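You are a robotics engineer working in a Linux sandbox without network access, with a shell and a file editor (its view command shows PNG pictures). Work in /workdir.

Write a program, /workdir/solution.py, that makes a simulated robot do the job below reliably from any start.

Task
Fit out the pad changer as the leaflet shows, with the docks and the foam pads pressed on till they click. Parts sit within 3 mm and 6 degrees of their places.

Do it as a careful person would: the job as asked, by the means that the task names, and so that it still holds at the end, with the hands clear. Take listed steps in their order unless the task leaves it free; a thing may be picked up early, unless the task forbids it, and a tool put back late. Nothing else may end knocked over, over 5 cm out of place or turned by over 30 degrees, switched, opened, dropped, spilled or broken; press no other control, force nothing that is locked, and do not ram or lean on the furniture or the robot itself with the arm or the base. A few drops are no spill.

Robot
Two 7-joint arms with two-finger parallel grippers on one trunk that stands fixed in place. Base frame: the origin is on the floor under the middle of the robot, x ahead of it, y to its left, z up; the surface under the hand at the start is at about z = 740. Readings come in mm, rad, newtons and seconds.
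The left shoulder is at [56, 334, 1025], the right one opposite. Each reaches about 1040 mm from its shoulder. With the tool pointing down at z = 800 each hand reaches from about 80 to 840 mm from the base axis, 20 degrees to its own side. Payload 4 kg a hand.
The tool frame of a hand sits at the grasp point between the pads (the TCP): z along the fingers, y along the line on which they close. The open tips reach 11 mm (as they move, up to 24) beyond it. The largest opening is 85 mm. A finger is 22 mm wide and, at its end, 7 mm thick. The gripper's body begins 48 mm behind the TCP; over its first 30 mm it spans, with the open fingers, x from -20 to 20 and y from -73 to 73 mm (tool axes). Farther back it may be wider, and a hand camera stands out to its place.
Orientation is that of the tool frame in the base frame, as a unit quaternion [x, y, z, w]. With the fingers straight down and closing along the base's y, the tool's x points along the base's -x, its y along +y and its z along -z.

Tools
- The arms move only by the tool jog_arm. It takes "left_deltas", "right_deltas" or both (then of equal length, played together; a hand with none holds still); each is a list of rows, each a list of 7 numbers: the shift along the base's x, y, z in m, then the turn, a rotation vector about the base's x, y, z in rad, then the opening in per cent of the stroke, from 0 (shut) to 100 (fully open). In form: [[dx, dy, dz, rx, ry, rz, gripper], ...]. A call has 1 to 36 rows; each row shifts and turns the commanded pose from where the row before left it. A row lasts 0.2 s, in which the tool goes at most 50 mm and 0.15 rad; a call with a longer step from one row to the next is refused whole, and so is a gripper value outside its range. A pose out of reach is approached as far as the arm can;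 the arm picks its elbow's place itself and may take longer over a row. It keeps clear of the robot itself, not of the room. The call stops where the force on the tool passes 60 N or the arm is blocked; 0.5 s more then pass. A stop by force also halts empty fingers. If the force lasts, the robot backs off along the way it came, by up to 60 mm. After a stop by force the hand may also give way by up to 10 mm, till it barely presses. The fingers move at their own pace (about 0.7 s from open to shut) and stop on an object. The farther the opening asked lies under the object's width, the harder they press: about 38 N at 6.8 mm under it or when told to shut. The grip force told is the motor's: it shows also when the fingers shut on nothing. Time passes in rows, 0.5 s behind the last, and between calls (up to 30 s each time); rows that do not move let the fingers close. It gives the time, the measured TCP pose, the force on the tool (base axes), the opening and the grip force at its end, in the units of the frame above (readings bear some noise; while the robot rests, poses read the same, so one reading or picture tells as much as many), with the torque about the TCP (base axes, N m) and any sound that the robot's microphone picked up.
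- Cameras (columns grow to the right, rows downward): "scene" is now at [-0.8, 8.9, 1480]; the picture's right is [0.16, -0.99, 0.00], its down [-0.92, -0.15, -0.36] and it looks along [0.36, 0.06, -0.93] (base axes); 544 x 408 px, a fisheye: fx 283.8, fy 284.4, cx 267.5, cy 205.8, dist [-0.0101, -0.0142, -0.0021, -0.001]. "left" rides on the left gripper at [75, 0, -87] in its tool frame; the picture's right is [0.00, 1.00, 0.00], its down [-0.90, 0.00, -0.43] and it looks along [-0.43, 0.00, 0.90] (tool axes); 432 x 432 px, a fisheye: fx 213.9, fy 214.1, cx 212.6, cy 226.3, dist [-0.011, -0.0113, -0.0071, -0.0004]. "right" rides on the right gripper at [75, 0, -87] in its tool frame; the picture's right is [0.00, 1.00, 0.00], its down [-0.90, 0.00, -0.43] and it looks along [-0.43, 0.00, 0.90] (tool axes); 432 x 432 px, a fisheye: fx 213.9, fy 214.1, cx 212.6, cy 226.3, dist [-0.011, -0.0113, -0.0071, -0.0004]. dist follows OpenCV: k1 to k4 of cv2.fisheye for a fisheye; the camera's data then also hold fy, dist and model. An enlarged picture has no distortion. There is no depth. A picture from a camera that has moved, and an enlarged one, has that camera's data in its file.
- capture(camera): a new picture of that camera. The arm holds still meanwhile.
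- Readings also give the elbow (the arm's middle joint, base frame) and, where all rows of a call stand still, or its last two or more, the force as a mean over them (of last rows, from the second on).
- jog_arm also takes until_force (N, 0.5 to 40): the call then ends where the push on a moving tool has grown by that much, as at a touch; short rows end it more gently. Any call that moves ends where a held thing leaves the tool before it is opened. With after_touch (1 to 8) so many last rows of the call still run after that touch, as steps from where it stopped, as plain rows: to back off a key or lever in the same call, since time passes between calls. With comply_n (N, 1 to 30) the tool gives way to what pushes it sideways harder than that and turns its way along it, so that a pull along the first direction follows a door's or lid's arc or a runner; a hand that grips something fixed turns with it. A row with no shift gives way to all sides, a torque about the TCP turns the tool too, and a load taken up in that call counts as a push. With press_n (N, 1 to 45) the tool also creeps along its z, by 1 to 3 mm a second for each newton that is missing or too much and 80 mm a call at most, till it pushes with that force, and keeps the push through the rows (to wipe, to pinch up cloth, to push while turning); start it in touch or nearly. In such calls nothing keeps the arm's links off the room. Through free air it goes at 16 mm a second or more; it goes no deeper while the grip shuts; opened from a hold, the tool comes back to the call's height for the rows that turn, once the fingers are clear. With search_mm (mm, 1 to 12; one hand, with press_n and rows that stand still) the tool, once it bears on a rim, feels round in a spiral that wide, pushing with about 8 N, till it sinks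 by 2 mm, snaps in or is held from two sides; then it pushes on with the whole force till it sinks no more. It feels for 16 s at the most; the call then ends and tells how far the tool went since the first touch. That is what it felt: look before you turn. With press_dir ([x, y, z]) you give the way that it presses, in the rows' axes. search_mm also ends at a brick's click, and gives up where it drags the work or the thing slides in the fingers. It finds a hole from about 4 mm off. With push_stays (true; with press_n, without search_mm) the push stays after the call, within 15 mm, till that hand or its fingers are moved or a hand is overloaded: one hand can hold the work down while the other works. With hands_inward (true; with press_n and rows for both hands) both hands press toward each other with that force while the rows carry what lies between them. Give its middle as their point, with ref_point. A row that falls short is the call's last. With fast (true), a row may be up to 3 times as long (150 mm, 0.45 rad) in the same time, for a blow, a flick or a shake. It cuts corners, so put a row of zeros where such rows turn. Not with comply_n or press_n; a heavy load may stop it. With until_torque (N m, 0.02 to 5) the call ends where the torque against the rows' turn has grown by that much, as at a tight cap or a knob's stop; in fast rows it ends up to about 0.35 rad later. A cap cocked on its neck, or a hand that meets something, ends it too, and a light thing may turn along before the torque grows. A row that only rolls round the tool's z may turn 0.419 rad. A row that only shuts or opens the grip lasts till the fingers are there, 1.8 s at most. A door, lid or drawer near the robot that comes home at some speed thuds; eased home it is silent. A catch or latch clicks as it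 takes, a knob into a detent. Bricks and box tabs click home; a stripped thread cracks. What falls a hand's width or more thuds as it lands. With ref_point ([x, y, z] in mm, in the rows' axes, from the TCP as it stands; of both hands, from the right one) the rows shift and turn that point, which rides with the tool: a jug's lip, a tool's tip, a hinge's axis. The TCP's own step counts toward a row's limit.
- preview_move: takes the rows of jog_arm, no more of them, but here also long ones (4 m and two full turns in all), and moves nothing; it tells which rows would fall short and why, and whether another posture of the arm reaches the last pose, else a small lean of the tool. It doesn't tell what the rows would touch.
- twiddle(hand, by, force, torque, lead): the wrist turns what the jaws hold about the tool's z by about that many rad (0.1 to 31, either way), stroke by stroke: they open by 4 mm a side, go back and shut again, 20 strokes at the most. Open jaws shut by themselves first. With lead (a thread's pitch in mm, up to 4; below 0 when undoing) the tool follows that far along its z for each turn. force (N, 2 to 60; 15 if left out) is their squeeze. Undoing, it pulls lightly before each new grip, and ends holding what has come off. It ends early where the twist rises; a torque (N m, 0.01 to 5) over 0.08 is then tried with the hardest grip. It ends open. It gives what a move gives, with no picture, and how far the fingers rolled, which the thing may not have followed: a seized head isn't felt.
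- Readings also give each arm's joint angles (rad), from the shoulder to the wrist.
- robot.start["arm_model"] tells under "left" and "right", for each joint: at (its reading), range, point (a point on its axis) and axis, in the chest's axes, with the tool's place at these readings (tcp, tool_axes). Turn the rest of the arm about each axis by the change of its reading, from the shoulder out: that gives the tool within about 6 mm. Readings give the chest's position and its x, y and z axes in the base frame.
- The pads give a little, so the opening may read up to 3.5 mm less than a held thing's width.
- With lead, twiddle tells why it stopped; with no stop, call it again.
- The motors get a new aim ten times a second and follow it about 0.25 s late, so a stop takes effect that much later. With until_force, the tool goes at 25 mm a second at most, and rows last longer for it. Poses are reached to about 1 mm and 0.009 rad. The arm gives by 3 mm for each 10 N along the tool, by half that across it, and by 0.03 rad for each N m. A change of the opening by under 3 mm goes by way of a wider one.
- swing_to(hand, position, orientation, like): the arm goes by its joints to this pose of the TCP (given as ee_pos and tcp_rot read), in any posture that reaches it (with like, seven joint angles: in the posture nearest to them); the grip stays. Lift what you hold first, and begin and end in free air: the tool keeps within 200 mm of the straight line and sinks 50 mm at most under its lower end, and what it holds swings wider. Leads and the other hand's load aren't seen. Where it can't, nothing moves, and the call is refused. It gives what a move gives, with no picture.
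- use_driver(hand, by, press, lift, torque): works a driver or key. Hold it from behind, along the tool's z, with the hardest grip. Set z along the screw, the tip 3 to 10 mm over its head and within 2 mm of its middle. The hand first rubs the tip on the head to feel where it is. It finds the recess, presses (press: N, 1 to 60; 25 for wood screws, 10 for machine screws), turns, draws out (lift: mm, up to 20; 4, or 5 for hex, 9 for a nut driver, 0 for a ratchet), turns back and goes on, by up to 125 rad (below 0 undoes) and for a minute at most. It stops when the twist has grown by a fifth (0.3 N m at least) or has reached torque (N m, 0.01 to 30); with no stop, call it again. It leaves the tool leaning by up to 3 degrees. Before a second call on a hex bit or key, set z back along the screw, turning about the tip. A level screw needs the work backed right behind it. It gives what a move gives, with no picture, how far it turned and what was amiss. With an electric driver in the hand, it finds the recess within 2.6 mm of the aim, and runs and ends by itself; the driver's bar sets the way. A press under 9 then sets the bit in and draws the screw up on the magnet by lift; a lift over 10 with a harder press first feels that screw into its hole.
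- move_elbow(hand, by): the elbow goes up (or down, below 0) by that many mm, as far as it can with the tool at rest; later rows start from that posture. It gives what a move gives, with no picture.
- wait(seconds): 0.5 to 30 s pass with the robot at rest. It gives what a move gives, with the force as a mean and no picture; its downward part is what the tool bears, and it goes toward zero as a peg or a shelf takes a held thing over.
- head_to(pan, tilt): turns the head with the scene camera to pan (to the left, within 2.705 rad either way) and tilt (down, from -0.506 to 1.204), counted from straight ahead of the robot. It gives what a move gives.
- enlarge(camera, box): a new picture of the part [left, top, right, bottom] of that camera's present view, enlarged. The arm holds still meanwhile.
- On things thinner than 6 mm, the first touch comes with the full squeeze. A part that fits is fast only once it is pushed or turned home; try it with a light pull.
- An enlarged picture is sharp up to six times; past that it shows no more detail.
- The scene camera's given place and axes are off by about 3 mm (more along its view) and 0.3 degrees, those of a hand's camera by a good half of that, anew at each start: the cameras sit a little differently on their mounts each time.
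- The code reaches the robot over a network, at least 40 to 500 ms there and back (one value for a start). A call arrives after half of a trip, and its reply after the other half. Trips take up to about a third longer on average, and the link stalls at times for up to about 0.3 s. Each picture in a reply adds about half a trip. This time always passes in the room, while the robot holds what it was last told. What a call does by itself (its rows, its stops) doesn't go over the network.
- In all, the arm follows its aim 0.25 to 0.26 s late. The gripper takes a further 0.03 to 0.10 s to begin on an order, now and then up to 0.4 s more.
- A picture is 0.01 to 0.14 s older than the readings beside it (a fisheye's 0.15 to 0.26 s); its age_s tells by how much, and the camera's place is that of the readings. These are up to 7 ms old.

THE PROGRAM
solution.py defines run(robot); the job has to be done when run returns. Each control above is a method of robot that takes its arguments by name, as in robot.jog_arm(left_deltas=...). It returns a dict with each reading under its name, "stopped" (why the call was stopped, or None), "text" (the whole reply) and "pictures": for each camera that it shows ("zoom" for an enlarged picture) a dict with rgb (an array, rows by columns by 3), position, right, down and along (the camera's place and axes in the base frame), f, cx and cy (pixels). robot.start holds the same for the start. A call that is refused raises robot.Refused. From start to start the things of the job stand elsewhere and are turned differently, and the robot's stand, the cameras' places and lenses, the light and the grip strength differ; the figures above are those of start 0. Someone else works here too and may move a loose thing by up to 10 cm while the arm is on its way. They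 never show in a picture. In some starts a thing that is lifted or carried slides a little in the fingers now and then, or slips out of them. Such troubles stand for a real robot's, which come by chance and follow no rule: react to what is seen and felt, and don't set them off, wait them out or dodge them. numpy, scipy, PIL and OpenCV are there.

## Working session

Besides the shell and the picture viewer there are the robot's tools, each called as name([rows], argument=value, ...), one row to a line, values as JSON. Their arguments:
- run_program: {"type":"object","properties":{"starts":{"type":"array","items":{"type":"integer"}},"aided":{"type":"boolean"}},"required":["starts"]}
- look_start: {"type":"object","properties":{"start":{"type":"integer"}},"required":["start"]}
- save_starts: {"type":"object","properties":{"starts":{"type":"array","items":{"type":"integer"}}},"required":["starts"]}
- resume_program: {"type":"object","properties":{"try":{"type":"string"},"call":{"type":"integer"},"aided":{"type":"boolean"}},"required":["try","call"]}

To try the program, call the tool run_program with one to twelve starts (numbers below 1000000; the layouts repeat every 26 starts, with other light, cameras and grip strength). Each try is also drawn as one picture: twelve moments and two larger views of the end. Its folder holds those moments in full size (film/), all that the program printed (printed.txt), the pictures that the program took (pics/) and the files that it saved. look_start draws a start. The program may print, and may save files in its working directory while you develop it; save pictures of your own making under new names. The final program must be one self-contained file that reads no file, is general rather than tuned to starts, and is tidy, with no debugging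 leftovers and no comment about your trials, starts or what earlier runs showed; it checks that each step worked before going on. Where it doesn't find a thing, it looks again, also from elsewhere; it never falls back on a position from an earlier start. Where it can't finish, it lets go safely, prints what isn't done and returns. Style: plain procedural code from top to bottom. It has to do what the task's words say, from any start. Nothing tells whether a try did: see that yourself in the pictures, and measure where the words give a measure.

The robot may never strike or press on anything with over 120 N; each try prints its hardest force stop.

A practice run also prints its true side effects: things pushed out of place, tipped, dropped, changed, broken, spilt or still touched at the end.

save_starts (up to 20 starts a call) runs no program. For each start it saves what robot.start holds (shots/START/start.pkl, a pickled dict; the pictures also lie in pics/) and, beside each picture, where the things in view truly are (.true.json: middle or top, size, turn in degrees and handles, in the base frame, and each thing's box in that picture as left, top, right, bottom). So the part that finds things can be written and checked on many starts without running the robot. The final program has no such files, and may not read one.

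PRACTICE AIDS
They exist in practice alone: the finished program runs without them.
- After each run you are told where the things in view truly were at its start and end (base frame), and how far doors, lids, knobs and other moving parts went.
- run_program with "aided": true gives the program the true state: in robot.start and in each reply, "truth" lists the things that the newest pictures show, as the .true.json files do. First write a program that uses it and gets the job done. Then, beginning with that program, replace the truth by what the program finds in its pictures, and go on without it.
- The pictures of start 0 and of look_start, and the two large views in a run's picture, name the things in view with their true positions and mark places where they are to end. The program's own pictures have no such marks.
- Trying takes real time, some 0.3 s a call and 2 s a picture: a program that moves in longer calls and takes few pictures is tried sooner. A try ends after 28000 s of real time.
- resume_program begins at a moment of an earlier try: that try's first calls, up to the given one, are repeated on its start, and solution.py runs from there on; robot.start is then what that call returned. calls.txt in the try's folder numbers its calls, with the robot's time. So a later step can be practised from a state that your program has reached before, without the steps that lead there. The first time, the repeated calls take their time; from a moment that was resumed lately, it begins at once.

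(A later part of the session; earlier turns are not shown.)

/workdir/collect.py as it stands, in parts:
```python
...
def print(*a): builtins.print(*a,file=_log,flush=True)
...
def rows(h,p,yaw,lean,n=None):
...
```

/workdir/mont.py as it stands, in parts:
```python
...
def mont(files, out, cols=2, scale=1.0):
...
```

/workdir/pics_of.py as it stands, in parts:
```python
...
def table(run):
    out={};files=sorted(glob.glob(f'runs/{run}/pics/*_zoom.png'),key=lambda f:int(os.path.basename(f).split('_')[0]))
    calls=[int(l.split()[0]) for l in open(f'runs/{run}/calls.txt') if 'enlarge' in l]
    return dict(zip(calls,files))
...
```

```bash
cd /workdir; cat runs/022_start19/printed.txt; cat runs/022_start24/printed.txt; cat > solution.py <<'EOF'
import numpy as np
def run(robot):
    s = robot.start
    for h in ("left", "right"):
        print(h, np.round(s.get(h + "_ee_pos", [0]), 1), s.get(h + "_finger_gap"), s.get(h + "_wrist_force"))
    print("stopped", s.get("stopped"), "| heard:", [l for l in s.get("text", "").splitlines() if "heard" in l])
    hand = min(("left", "right"), key=lambda h: s.get(h + "_ee_pos", [0, 0, 9e9])[2])
    r = robot.enlarge(camera=hand, box=[60, 60, 372, 372])
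    t = r.get("truth")
    print(hand, type(t))
    for x in (t if isinstance(t, list) else [t]):
        print(str(x)[:1500] if not isinstance(t, list) else str(x)[:200])
EOF
```

```text
The fingers missed the small plate; looking again.
The pad changer is fitted out.
The fingers missed the tall dock; looking again.
The pad changer is fitted out.
```

resume_program(try="022_start19", call=209, aided=true)

```text
start 19: the program ran to its end; ended at 400 s after 1 calls; force stops 0; side effects: none; picture: runs/024_start19/film.png
truly, at the start (base frame, mm): large backing plate middle [483.0, -87.0, 761.0], turned -49.0 degrees; small backing plate middle [646.0, -230.0, 771.0], turned 75.0 degrees; large backing plate middle [572.0, 202.0, 771.0], turned -178.0 degrees; small backing plate middle [632.0, -290.0, 771.0], turned -2.0 degrees; short dock middle [780.0, 277.0, 755.0], turned 13.0 degrees; blue spot pad middle [520.0, -364.0, 760.0], turned -178.0 degrees; tall dock middle [731.0, 382.0, 776.0], turned -6.0 degrees; purple spot pad middle [816.0, -268.0, 750.0], turned 90.0 degrees; short dock middle [482.0, 252.0, 755.0], turned -76.0 degrees; green spot pad middle [686.0, -367.0, 760.0], turned 41.0 degrees; tall dock middle [626.0, 358.0, 776.0], turned -23.0 degrees; red spot pad middle [510.0, -269.0, 760.0], turned -63.0 degrees; pad changer base middle [590.0, 5.0, 759.0], turned -90.0 degrees; pad changer kit board middle [635.0, 5.0, 756.0], turned -90.0 degrees
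truly, at the end (base frame, mm): large backing plate middle [598.0, -28.0, 787.0], turned -49.0 degrees; small backing plate middle [598.0, 38.0, 809.0], turned 75.0 degrees; large backing plate middle [598.0, 104.0, 787.0], turned -177.0 degrees; small backing plate middle [632.0, -290.0, 771.0], turned -2.0 degrees; short dock middle [598.0, 104.0, 771.0], turned -32.0 degrees; blue spot pad middle [520.0, -364.0, 760.0], turned -178.0 degrees; tall dock middle [598.0, 38.0, 782.0], turned -38.0 degrees; purple spot pad middle [816.0, -268.0, 750.0], turned 90.0 degrees; short dock middle [598.0, -28.0, 771.0], turned -74.0 degrees; green spot pad middle [686.0, -367.0, 760.0], turned 41.0 degrees; tall dock middle [598.0, -94.0, 782.0], turned -23.0 degrees; red spot pad middle [510.0, -269.0, 760.0], turned -63.0 degrees; pad changer base middle [590.0, 5.0, 759.0], turned -90.0 degrees; pad changer kit board middle [635.0, 5.0, 756.0], turned -90.0 degrees; pad changer leaflet middle [884.0, -14.0, 873.0], turned -88.0 degrees
left [ 270.7  340.7 1149.6] 62.7 [0.3, 1.1, 0.8]
right [ 630.9 -289.8  873.1] 47.2 [0.4, -0.5, -0.3]
stopped None | heard: []
right <class 'list'>
{'name': 'large backing plate', 'centre': [598.0, -28.0, 787.0], 'size': [50.0, 50.0, 42.0], 'yaw': -49.0, 'tilt': 0, 'foot_top_z': [766.0, 808.0]}
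{'name': 'small backing plate', 'centre': [598.0, 38.0, 809.0], 'size': [36.0, 36.0, 42.0], 'yaw': 75.0, 'tilt': 0, 'foot_top_z': [788.0, 830.0]}
{'name': 'large backing plate', 'centre': [598.0, 104.0, 787.0], 'size': [50.0, 50.0, 42.0], 'yaw': -177.0, 'tilt': 0, 'foot_top_z': [766.0, 808.0]}
{'name': 'small backing plate', 'centre': [632.0, -290.0, 771.0], 'size': [36.0, 36.0, 42.0], 'yaw': -2.0, 'tilt': 0, 'foot_top_z': [750.0, 792.0]}
{'name': 'short dock', 'centre': [598.0, 104.0, 771.0], 'size': [28.0, 28.0, 30.0], 'yaw': -32.0, 'tilt': 0, 'foot_top_z': [756.0, 786.0]}
{'name': 'blue spot pad', 'centre': [520.0, -364.0, 760.0], 'size': [54.0, 54.0, 20.0], 'yaw': -178.0, 'tilt': 0, 'foot_top_z': [750.0, 770.0]}
{'name': 'tall dock', 'centre': [598.0, 38.0, 782.0], 'size': [28.0, 28.0, 52.0], 'yaw': -38.0, 'tilt': 0, 'foot_top_z': [756.0, 808.0]}
{'name': 'purple spot pad', 'centre': [816.0, -268.0, 750.0], 'size': [40.0, 40.0, 20.0], 'yaw': 90.0, 'tilt': 0, 'foot_top_z': [740.0, 760.0]}
{'name': 'short dock', 'centre': [598.0, -28.0, 771.0], 'size': [28.0, 28.0, 30.0], 'yaw': -74.0, 'tilt': 0, 'foot_top_z': [756.0, 786.0]}
{'name': 'green spot pad', 'centre': [686.0, -367.0, 760.0], 'size': [54.0, 54.0, 20.0], 'yaw': 41.0, 'tilt': 0, 'foot_top_z': [750.0, 770.0]}
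{'name': 'tall dock', 'centre': [598.0, -94.0, 782.0], 'size': [28.0, 28.0, 52.0], 'yaw': -23.0, 'tilt': 0, 'foot_top_z': [756.0, 808.0]}
{'name': 'red spot pad', 'centre': [510.0, -269.0, 760.0], 'size': [40.0, 40.0, 20.0], 'yaw': -63.0, 'tilt': 0, 'foot_top_z': [750.0, 770.0]}
{'name': 'pad changer base', 'centre': [590.0, 5.0, 759.0], 'size': [270.0, 80.0, 18.0], 'yaw': -90.0, 'tilt': 0, 'foot_top_z': [750.0, 768.0]}
{'name': 'pad changer kit board', 'centre': [635.0, 5.0, 756.0], 'size': [780.0, 260.0, 32.0], 'yaw': -90.0, 'tilt': 0, 'foot_top_z': [740.0, 772.0]}
{'name': 'pad changer leaflet', 'centre': [884.0, -14.0, 873.0], 'size': [420.0, 193.0, 265.0], 'yaw': -88.0, 'tilt': 0, 'foot_top_z': [740.0, 1005.0]}
```

```bash
cd /workdir; cat > solution.py <<'EOF'
import numpy as np
def run(robot):
    s = robot.start
    hand = min(("left", "right"), key=lambda h: s.get(h + "_ee_pos", [0, 0, 9e9])[2])
    print(hand, np.round(s.get(hand + "_ee_pos", [0]), 1), s.get(hand + "_finger_gap"), s.get(hand + "_wrist_force"))
    print("stopped", s.get("stopped"), "| heard:", [l for l in s.get("text", "").splitlines() if "heard" in l])
    r = robot.enlarge(camera=hand, box=[20, 20, 412, 412])
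    for x in r.get("truth"):
        if np.linalg.norm(np.array(x["centre"][:2]) - s[hand + "_ee_pos"][:2]) < 140:
            print(x["name"], x["centre"], "tilt", x["tilt"])
EOF
```

```text
(no output)
```

resume_program(try="022_start19", call=210, aided=true)

```text
start 19: the program ran to its end; ended at 405 s after 1 calls; force stops 0; side effects: none; picture: runs/025_start19/film.png
truly, at the start (base frame, mm): large backing plate middle [483.0, -87.0, 761.0], turned -49.0 degrees; small backing plate middle [646.0, -230.0, 771.0], turned 75.0 degrees; large backing plate middle [572.0, 202.0, 771.0], turned -178.0 degrees; small backing plate middle [632.0, -290.0, 771.0], turned -2.0 degrees; short dock middle [780.0, 277.0, 755.0], turned 13.0 degrees; blue spot pad middle [520.0, -364.0, 760.0], turned -178.0 degrees; tall dock middle [731.0, 382.0, 776.0], turned -6.0 degrees; purple spot pad middle [816.0, -268.0, 750.0], turned 90.0 degrees; short dock middle [482.0, 252.0, 755.0], turned -76.0 degrees; green spot pad middle [686.0, -367.0, 760.0], turned 41.0 degrees; tall dock middle [626.0, 358.0, 776.0], turned -23.0 degrees; red spot pad middle [510.0, -269.0, 760.0], turned -63.0 degrees; pad changer base middle [590.0, 5.0, 759.0], turned -90.0 degrees; pad changer kit board middle [635.0, 5.0, 756.0], turned -90.0 degrees
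truly, at the end (base frame, mm): large backing plate middle [598.0, -28.0, 787.0], turned -49.0 degrees; small backing plate middle [598.0, 38.0, 809.0], turned 75.0 degrees; large backing plate middle [598.0, 104.0, 787.0], turned -177.0 degrees; small backing plate middle [605.0, -357.0, 764.0], turned -15.0 degrees; short dock middle [598.0, 104.0, 771.0], turned -32.0 degrees; blue spot pad middle [520.0, -364.0, 760.0], turned -178.0 degrees; tall dock middle [598.0, 38.0, 782.0], turned -38.0 degrees; purple spot pad middle [816.0, -268.0, 750.0], turned 90.0 degrees; short dock middle [598.0, -28.0, 771.0], turned -74.0 degrees; green spot pad middle [686.0, -367.0, 760.0], turned 41.0 degrees; tall dock middle [598.0, -94.0, 782.0], turned -23.0 degrees; red spot pad middle [510.0, -269.0, 760.0], turned -63.0 degrees; pad changer base middle [590.0, 5.0, 759.0], turned -90.0 degrees; pad changer kit board middle [635.0, 5.0, 756.0], turned -90.0 degrees; pad changer leaflet middle [884.0, -14.0, 873.0], turned -88.0 degrees
right [ 632.4 -289.8  798.2] 47.2 [0.4, -0.5, -0.3]
stopped None | heard: []
small backing plate [605.0, -357.0, 764.0] tilt 63
blue spot pad [520.0, -364.0, 760.0] tilt 0
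green spot pad [686.0, -367.0, 760.0] tilt 0
red spot pad [510.0, -269.0, 760.0] tilt 0
```

resume_program(try="022_start24", call=138, aided=true)

```text
start 24: the program ran to its end; ended at 299 s after 1 calls; force stops 0; side effects: none; picture: runs/026_start24/film.png
truly, at the start (base frame, mm): large backing plate middle [765.0, -220.0, 771.0], turned -27.0 degrees; small backing plate middle [825.0, -467.0, 761.0], turned 89.0 degrees; large backing plate middle [531.0, 199.0, 757.0], turned -169.0 degrees; small backing plate middle [768.0, -311.0, 771.0], turned -124.0 degrees; short dock middle [599.0, 124.0, 765.0], turned -126.0 degrees; blue spot pad middle [541.0, -399.0, 757.0], turned 107.0 degrees; tall dock middle [628.0, 268.0, 766.0], turned -6.0 degrees; purple spot pad middle [760.0, -513.0, 760.0], turned 55.0 degrees; short dock middle [857.0, -6.0, 754.0], turned -89.0 degrees; green spot pad middle [545.0, -293.0, 757.0], turned -90.0 degrees; tall dock middle [739.0, -52.0, 776.0], turned 171.0 degrees; red spot pad middle [572.0, -504.0, 760.0], turned 57.0 degrees; pad changer base middle [640.0, -145.0, 759.0], turned -90.0 degrees; pad changer kit board middle [685.0, -145.0, 756.0], turned -90.0 degrees
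truly, at the end (base frame, mm): large backing plate middle [765.0, -220.0, 771.0], turned -27.0 degrees; small backing plate middle [825.0, -467.0, 761.0], turned 89.0 degrees; large backing plate middle [531.0, 199.0, 757.0], turned -169.0 degrees; small backing plate middle [768.0, -311.0, 771.0], turned -124.0 degrees; short dock middle [648.0, -46.0, 772.0], turned -122.0 degrees; blue spot pad middle [541.0, -399.0, 757.0], turned 107.0 degrees; tall dock middle [648.0, -112.0, 782.0], turned -4.0 degrees; purple spot pad middle [760.0, -513.0, 760.0], turned 55.0 degrees; short dock middle [648.0, -178.0, 771.0], turned 54.0 degrees; green spot pad middle [545.0, -293.0, 757.0], turned -90.0 degrees; tall dock middle [739.0, -52.0, 776.0], turned 172.0 degrees; red spot pad middle [572.0, -504.0, 760.0], turned 57.0 degrees; pad changer kit board middle [685.0, -145.0, 756.0], turned -90.0 degrees; pad changer base middle [640.0, -145.0, 759.0], turned -90.0 degrees; pad changer leaflet middle [969.0, -107.0, 873.0], turned -91.0 degrees
right [735.8 -55.9 877.9] 39.8 [-0.3, -0.9, -0.3]
stopped None | heard: []
short dock [648.0, -46.0, 772.0] tilt 0
tall dock [648.0, -112.0, 782.0] tilt 0
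tall dock [739.0, -52.0, 776.0] tilt 0
pad changer kit board [685.0, -145.0, 756.0] tilt 0
pad changer base [640.0, -145.0, 759.0] tilt 0
```

resume_program(try="022_start24", call=139, aided=true)

```text
start 24: the program ran to its end; ended at 303 s after 1 calls; force stops 0; side effects: none; picture: runs/027_start24/film.png
truly, at the start (base frame, mm): large backing plate middle [765.0, -220.0, 771.0], turned -27.0 degrees; small backing plate middle [825.0, -467.0, 761.0], turned 89.0 degrees; large backing plate middle [531.0, 199.0, 757.0], turned -169.0 degrees; small backing plate middle [768.0, -311.0, 771.0], turned -124.0 degrees; short dock middle [599.0, 124.0, 765.0], turned -126.0 degrees; blue spot pad middle [541.0, -399.0, 757.0], turned 107.0 degrees; tall dock middle [628.0, 268.0, 766.0], turned -6.0 degrees; purple spot pad middle [760.0, -513.0, 760.0], turned 55.0 degrees; short dock middle [857.0, -6.0, 754.0], turned -89.0 degrees; green spot pad middle [545.0, -293.0, 757.0], turned -90.0 degrees; tall dock middle [739.0, -52.0, 776.0], turned 171.0 degrees; red spot pad middle [572.0, -504.0, 760.0], turned 57.0 degrees; pad changer base middle [640.0, -145.0, 759.0], turned -90.0 degrees; pad changer kit board middle [685.0, -145.0, 756.0], turned -90.0 degrees
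truly, at the end (base frame, mm): large backing plate middle [765.0, -220.0, 771.0], turned -27.0 degrees; small backing plate middle [825.0, -467.0, 761.0], turned 89.0 degrees; large backing plate middle [531.0, 199.0, 757.0], turned -169.0 degrees; small backing plate middle [768.0, -311.0, 771.0], turned -124.0 degrees; short dock middle [648.0, -46.0, 772.0], turned -122.0 degrees; blue spot pad middle [541.0, -399.0, 757.0], turned 107.0 degrees; tall dock middle [648.0, -112.0, 782.0], turned -4.0 degrees; purple spot pad middle [760.0, -513.0, 760.0], turned 55.0 degrees; short dock middle [648.0, -178.0, 771.0], turned 54.0 degrees; green spot pad middle [545.0, -293.0, 757.0], turned -90.0 degrees; tall dock middle [699.0, 20.0, 764.0], turned -151.0 degrees; red spot pad middle [572.0, -504.0, 760.0], turned 57.0 degrees; pad changer kit board middle [685.0, -145.0, 756.0], turned -90.0 degrees; pad changer base middle [640.0, -145.0, 759.0], turned -90.0 degrees; pad changer leaflet middle [969.0, -107.0, 873.0], turned -91.0 degrees
right [734.9 -55.3 802.3] 39.8 [-0.3, -0.9, -0.3]
stopped None | heard: []
short dock [648.0, -46.0, 772.0] tilt 0
tall dock [648.0, -112.0, 782.0] tilt 0
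tall dock [699.0, 20.0, 764.0] tilt 90
pad changer kit board [685.0, -145.0, 756.0] tilt 0
pad changer base [640.0, -145.0, 759.0] tilt 0
```

```bash
cd /workdir; cp /tmp/solution_v2.py solution.py; md5sum solution.py runs/022_start19/solution.py runs/023_start358/solution.py; cat t_leaf.py | head -40; cat pics_of.py; cat mont.py; ls runs/022_start19/pics | head -40
```

```text
27e366a6dd01f02132fd39efea2b33fd  solution.py
27e366a6dd01f02132fd39efea2b33fd  runs/022_start19/solution.py
27e366a6dd01f02132fd39efea2b33fd  runs/023_start358/solution.py
from t_common import *
from scipy.optimize import least_squares
# corners picked in the montage (scale .95): BL, BR, TR, TL
C={1:[(28,405),(444,417),(473,99),(17,89)],9:[(26,917-517),(435,924-517),(463,611-517),(14,609-517)],6:[(7,1450-1034),(424,1459-1034),(457,1140-1034),(-6,1133-1034)]}
ims=[]
for s,c in C.items():
    D=load(s);v=make_view(D['leaflet'],D['fix']['scene']);c=(np.array(c)+.5)/.95-.5
    def pts(q,U,Vv):
        T=turned(UP*q[2]);up=T@np.array([np.sin(q[3]),0,np.cos(q[3])])
        return np.array([q[0],q[1],740])+U[...,None]*T[:,1]+Vv[...,None]*up
    f=lambda q:(project(v,pts(q,np.array([1,-1,-1,1])*q[4]/2,np.array([0,0,1,1])*q[5]))-c).ravel()
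    r=least_squares(f,[D['B'][0]+210,D['B'][1],0,.47,420,297]);q=r.x
    print(s,q[:2]-D['B'][:2],np.degrees(q[2:4]),q[4:],r.fun)
    Vv,U=np.meshgrid(np.arange(320,-20,-.5),np.arange(230,-230,-.5),indexing='ij')
    g=sample(v['rgb'],project(v,pts(q,U,Vv))).astype(float).mean(-1)
    from scipy.signal import find_peaks
    print('rows',320-find_peaks(-np.median(g[:,100:-100],1),prominence=8)[0]*.5,'cols',230-find_peaks(-np.median(g[130:-80],0),prominence=8)[0]*.5)
import sys,glob,re,os
# map call number -> picture file
def table(run):
    out={};files=sorted(glob.glob(f'runs/{run}/pics/*_zoom.png'),key=lambda f:int(os.path.basename(f).split('_')[0]))
    calls=[int(l.split()[0]) for l in open(f'runs/{run}/calls.txt') if 'enlarge' in l]
    return dict(zip(calls,files))
if __name__=='__main__':
    from mont import mont
    T=table(sys.argv[1]);fs=[T[int(c)] if c.isdigit() else glob.glob(f'runs/{sys.argv[1]}/fit_{int(c[1:]):03d}_*')[0] for c in sys.argv[4:]]
    mont(fs,'v/m.png',int(sys.argv[2]),float(sys.argv[3]))
import sys, cv2, numpy as np
def mont(files, out, cols=2, scale=1.0):
    ims=[cv2.imread(f) if isinstance(f,str) else f for f in files]
    ims=[cv2.resize(i,None,fx=scale,fy=scale,interpolation=cv2.INTER_CUBIC if scale>1 else cv2.INTER_AREA) for i in ims]
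    h=max(i.shape[0] for i in ims); w=max(i.shape[1] for i in ims)
    rows=(len(ims)+cols-1)//cols
    M=np.zeros((rows*h,cols*w,3),np.uint8)
    for k,i in enumerate(ims):
        M[k//cols*h:k//cols*h+i.shape[0],k%cols*w:k%cols*w+i.shape[1]]=i
    cv2.imwrite(out,M)
if __name__=="__main__":
    mont(sys.argv[4:],sys.argv[1],int(sys.argv[2]),float(sys.argv[3]))
000_left.json
000_left.png
000_right.json
000_right.png
000_scene.json
000_scene.png
008_scene.json
008_scene.png
009_zoom.json
009_zoom.png
010_zoom.json
010_zoom.png
013_zoom.json
013_zoom.png
015_zoom.json
015_zoom.png
018_zoom.json
018_zoom.png
022_zoom.json
022_zoom.png
024_zoom.json
024_zoom.png
027_zoom.json
027_zoom.png
029_zoom.json
029_zoom.png
030_zoom.json
030_zoom.png
032_zoom.json
032_zoom.png
033_zoom.json
033_zoom.png
034_zoom.json
034_zoom.png
035_zoom.json
035_zoom.png
036_zoom.json
036_zoom.png
037_zoom.json
037_zoom.png
```

```bash
cd /workdir; cat > t_leaf2.py <<'EOF'
import glob, cv2, sys
from pics_of import table
from mont import mont
runs=[r.split('/')[1] for r in sorted(glob.glob('runs/022_*'))+sorted(glob.glob('runs/023_*'))]
ims=[]
for r in runs:
    T=table(r); c=sorted(T)[1]
    im=cv2.resize(cv2.imread(T[c]),(520,520),interpolation=cv2.INTER_CUBIC)[50:470]
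    im=im.copy(); cv2.putText(im,r,(3,15),0,.6,(0,0,255),2); ims.append(im)
mont(ims[:9],'v/leaf_a.png',3,1); mont(ims[9:],'v/leaf_b.png',3,1)
EOF
python t_leaf2.py
```

```text
(no output)
```

View /workdir/v/leaf_a.png

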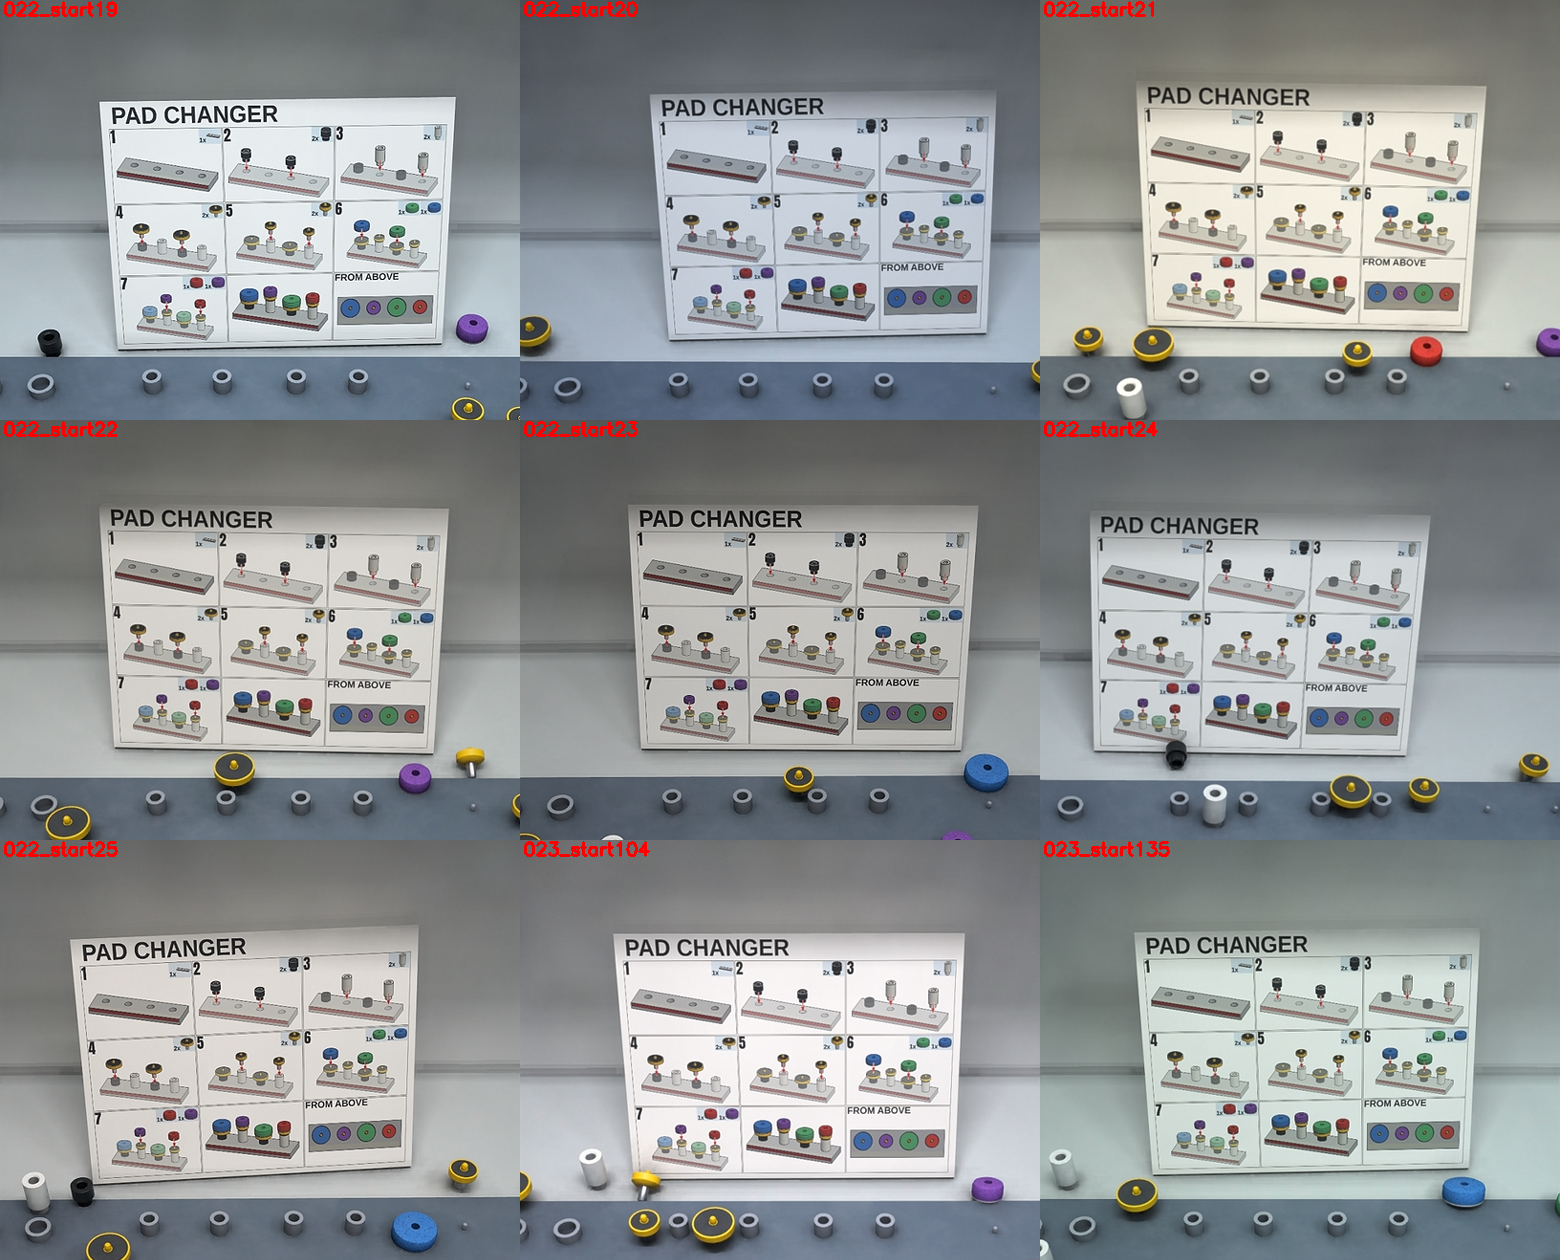

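View /workdir/v/leaf_b.png

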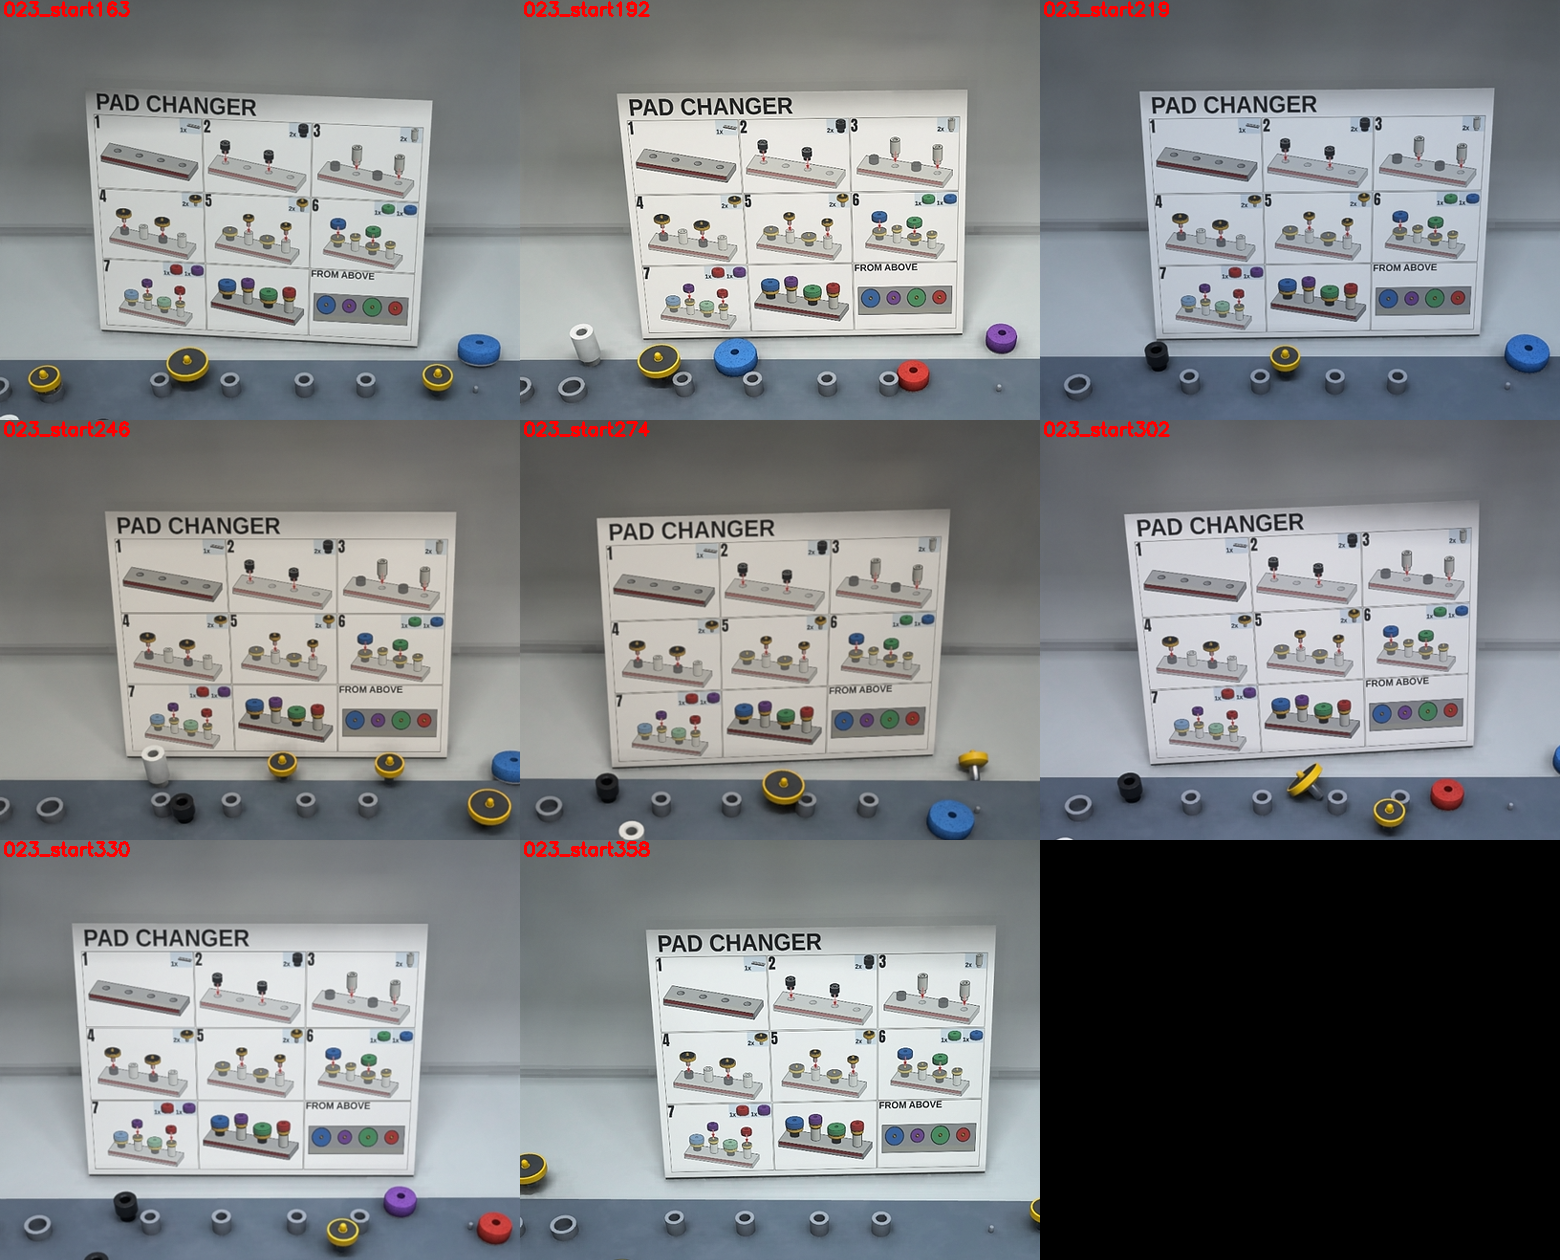

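```bash
cd /workdir; for r in runs/022_* runs/023_*; do echo "$r: $(grep -c missed $r/printed.txt) missed, $(grep -c slipped $r/printed.txt) slipped, $(grep -c 'not where' $r/printed.txt) not-there, $(grep -c -E 'would not|does not sit|no click' $r/printed.txt) other | $(tail -1 $r/printed.txt)"; done; cat runs/023_start{104,302,330,358}/printed.txt; python goes.py 023_start104 023_start302 023_start330 023_start358; python -c "
import cv2;i=cv2.imread('v/m.png');print(i.shape)"
```

```text
runs/022_start19: 1 missed, 0 slipped, 0 not-there, 0 other | The pad changer is fitted out.
runs/022_start20: 0 missed, 0 slipped, 0 not-there, 0 other | The pad changer is fitted out.
runs/022_start21: 0 missed, 0 slipped, 0 not-there, 0 other | The pad changer is fitted out.
runs/022_start22: 0 missed, 0 slipped, 0 not-there, 0 other | The pad changer is fitted out.
runs/022_start23: 1 missed, 0 slipped, 0 not-there, 0 other | The pad changer is fitted out.
runs/022_start24: 1 missed, 0 slipped, 0 not-there, 0 other | The pad changer is fitted out.
runs/022_start25: 0 missed, 0 slipped, 0 not-there, 0 other | The pad changer is fitted out.
runs/023_start104: 1 missed, 1 slipped, 0 not-there, 0 other | The pad changer is fitted out.
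runs/023_start135: 0 missed, 0 slipped, 0 not-there, 0 other | The pad changer is fitted out.
runs/023_start163: 0 missed, 0 slipped, 0 not-there, 0 other | The pad changer is fitted out.
runs/023_start192: 0 missed, 0 slipped, 0 not-there, 0 other | The pad changer is fitted out.
runs/023_start219: 0 missed, 0 slipped, 0 not-there, 0 other | The pad changer is fitted out.
runs/023_start246: 0 missed, 0 slipped, 0 not-there, 0 other | The pad changer is fitted out.
runs/023_start274: 0 missed, 0 slipped, 1 not-there, 0 other | The pad changer is fitted out.
runs/023_start302: 1 missed, 2 slipped, 0 not-there, 0 other | The pad changer is fitted out.
runs/023_start330: 1 missed, 2 slipped, 5 not-there, 0 other | The pad changer is fitted out.
runs/023_start358: 1 missed, 0 slipped, 0 not-there, 0 other | The pad changer is fitted out.
The fingers missed the tall dock; looking again.
The large plate slipped out of the fingers.
The pad changer is fitted out.
The fingers missed the short dock; looking again.
The short dock slipped out of the fingers.
The large plate slipped out of the fingers.
The pad changer is fitted out.
The tall dock slipped out of the fingers.
The tall dock is not where it was expected; looking for it.
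The tall dock is not where it was expected; looking for it.
The tall dock is not where it was expected; looking for it.
The tall dock is not where it was expected; looking for it.
The tall dock is not where it was expected; looking for it.
The fingers missed the large plate; looking again.
The small plate slipped out of the fingers.
The pad changer is fitted out.
The fingers missed the short dock; looking again.
The pad changer is fitted out.
023_start104 [3, 3, 1, 3, 3, 3, 1, 4, 3, 2, 3, 4, 3, 3, 3, 3, 0]
023_start302 [1, 3, 1, 3, 3, 3, 3, 1, 2, 3, 3, 4, 3, 3, 4, 3, 0]
023_start330 [3, 3, 2, 2, 1, 1, 1, 3, 1, 1, 1, 3, 1, 3, 3, 1, 3, 3, 3, 3, 3, 4, 0]
023_start358 [1, 3, 3, 3, 3, 3, 3, 4, 3, 3, 3, 3, 4, 0]
(5600, 1200, 3)
```

```bash
cd /workdir; python -c "
import cv2,numpy as np
i=cv2.imread('v/m.png');rows=[i[k*400:(k+1)*400] for k in range(14)]
sel=[rows[k] for k in (0,1,2,3,4,11,12,13)]
M=np.vstack([np.hstack(sel[k:k+2]) for k in range(0,8,2)])
cv2.imwrite('v/missed.png',cv2.resize(M,None,fx=.75,fy=.75,interpolation=cv2.INTER_AREA))"; md5sum solution.py; python -c "import ast;ast.parse(open('/workdir/solution.py').read());print('ok')"
```

```text
27e366a6dd01f02132fd39efea2b33fd  solution.py
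ok
```

View /workdir/v/missed.png

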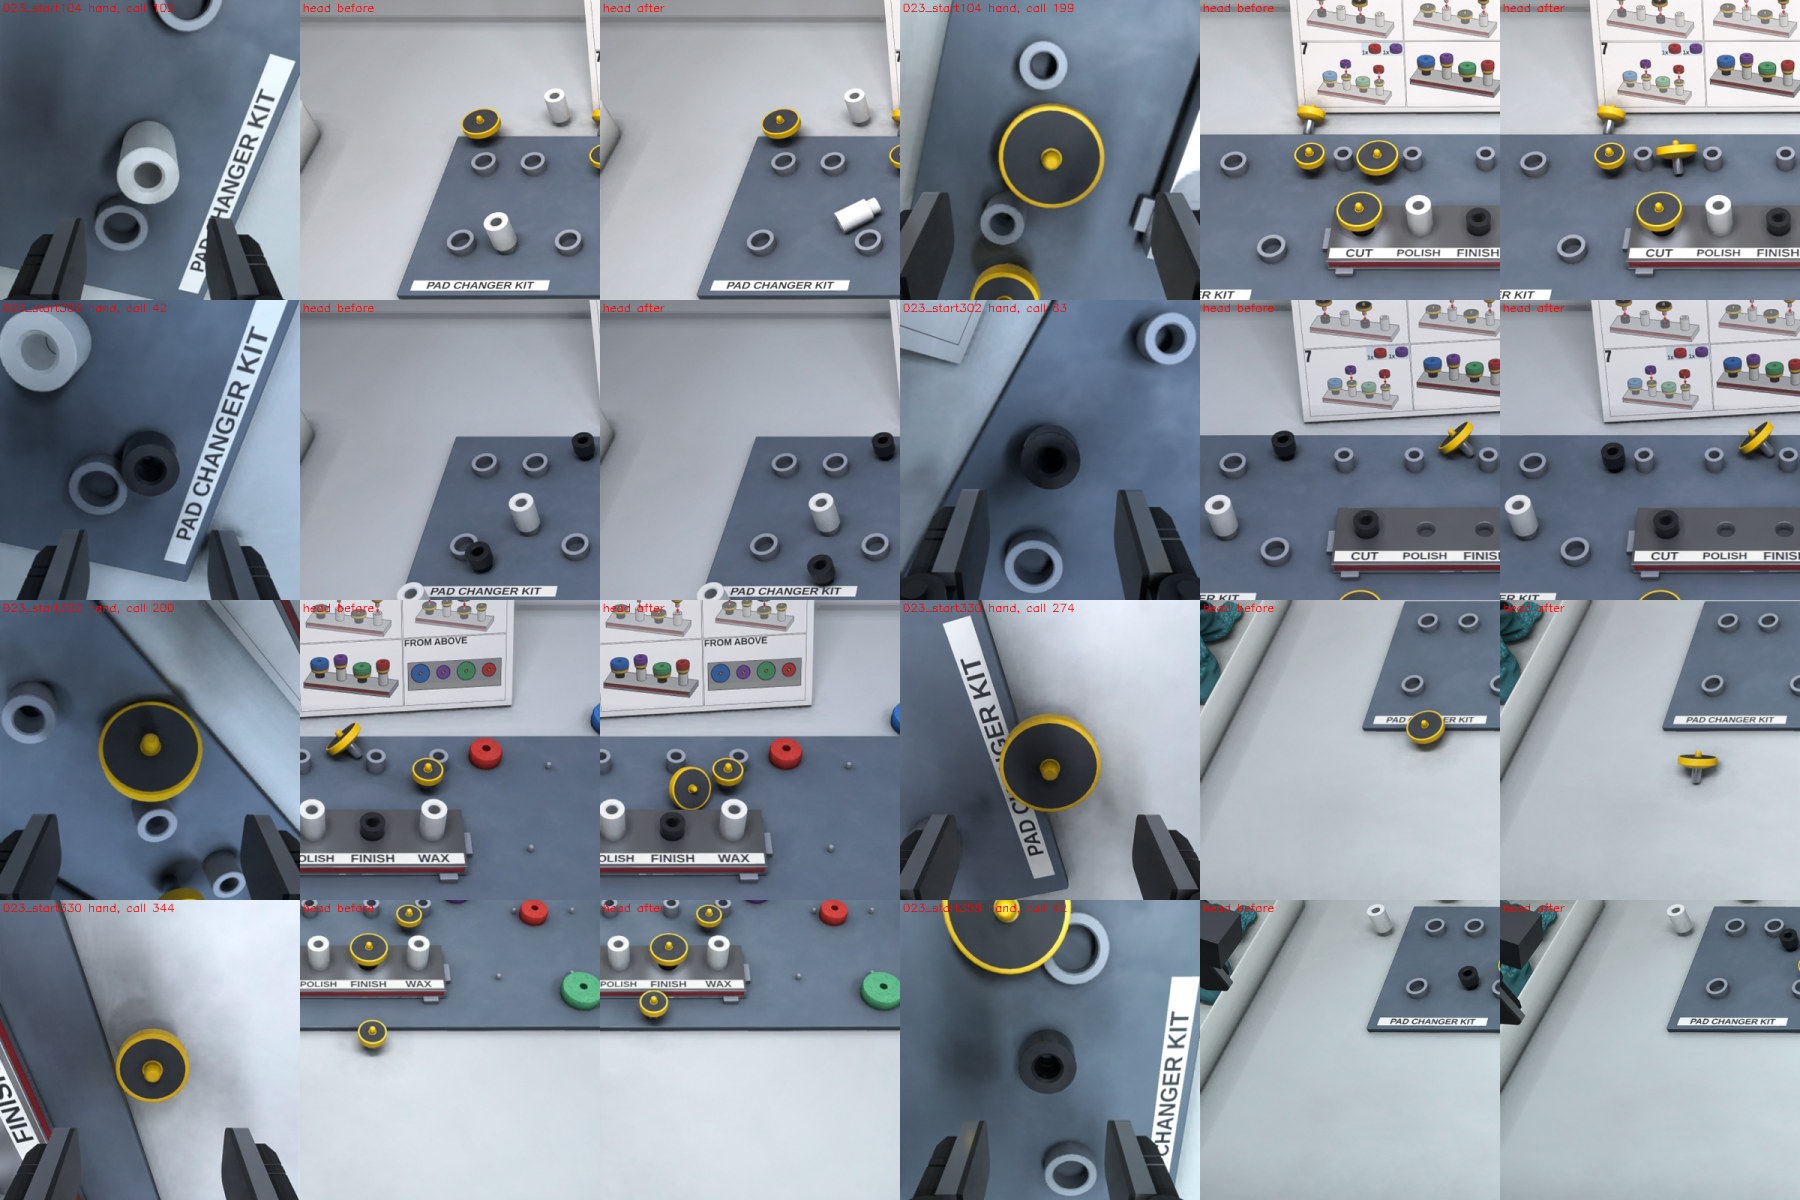

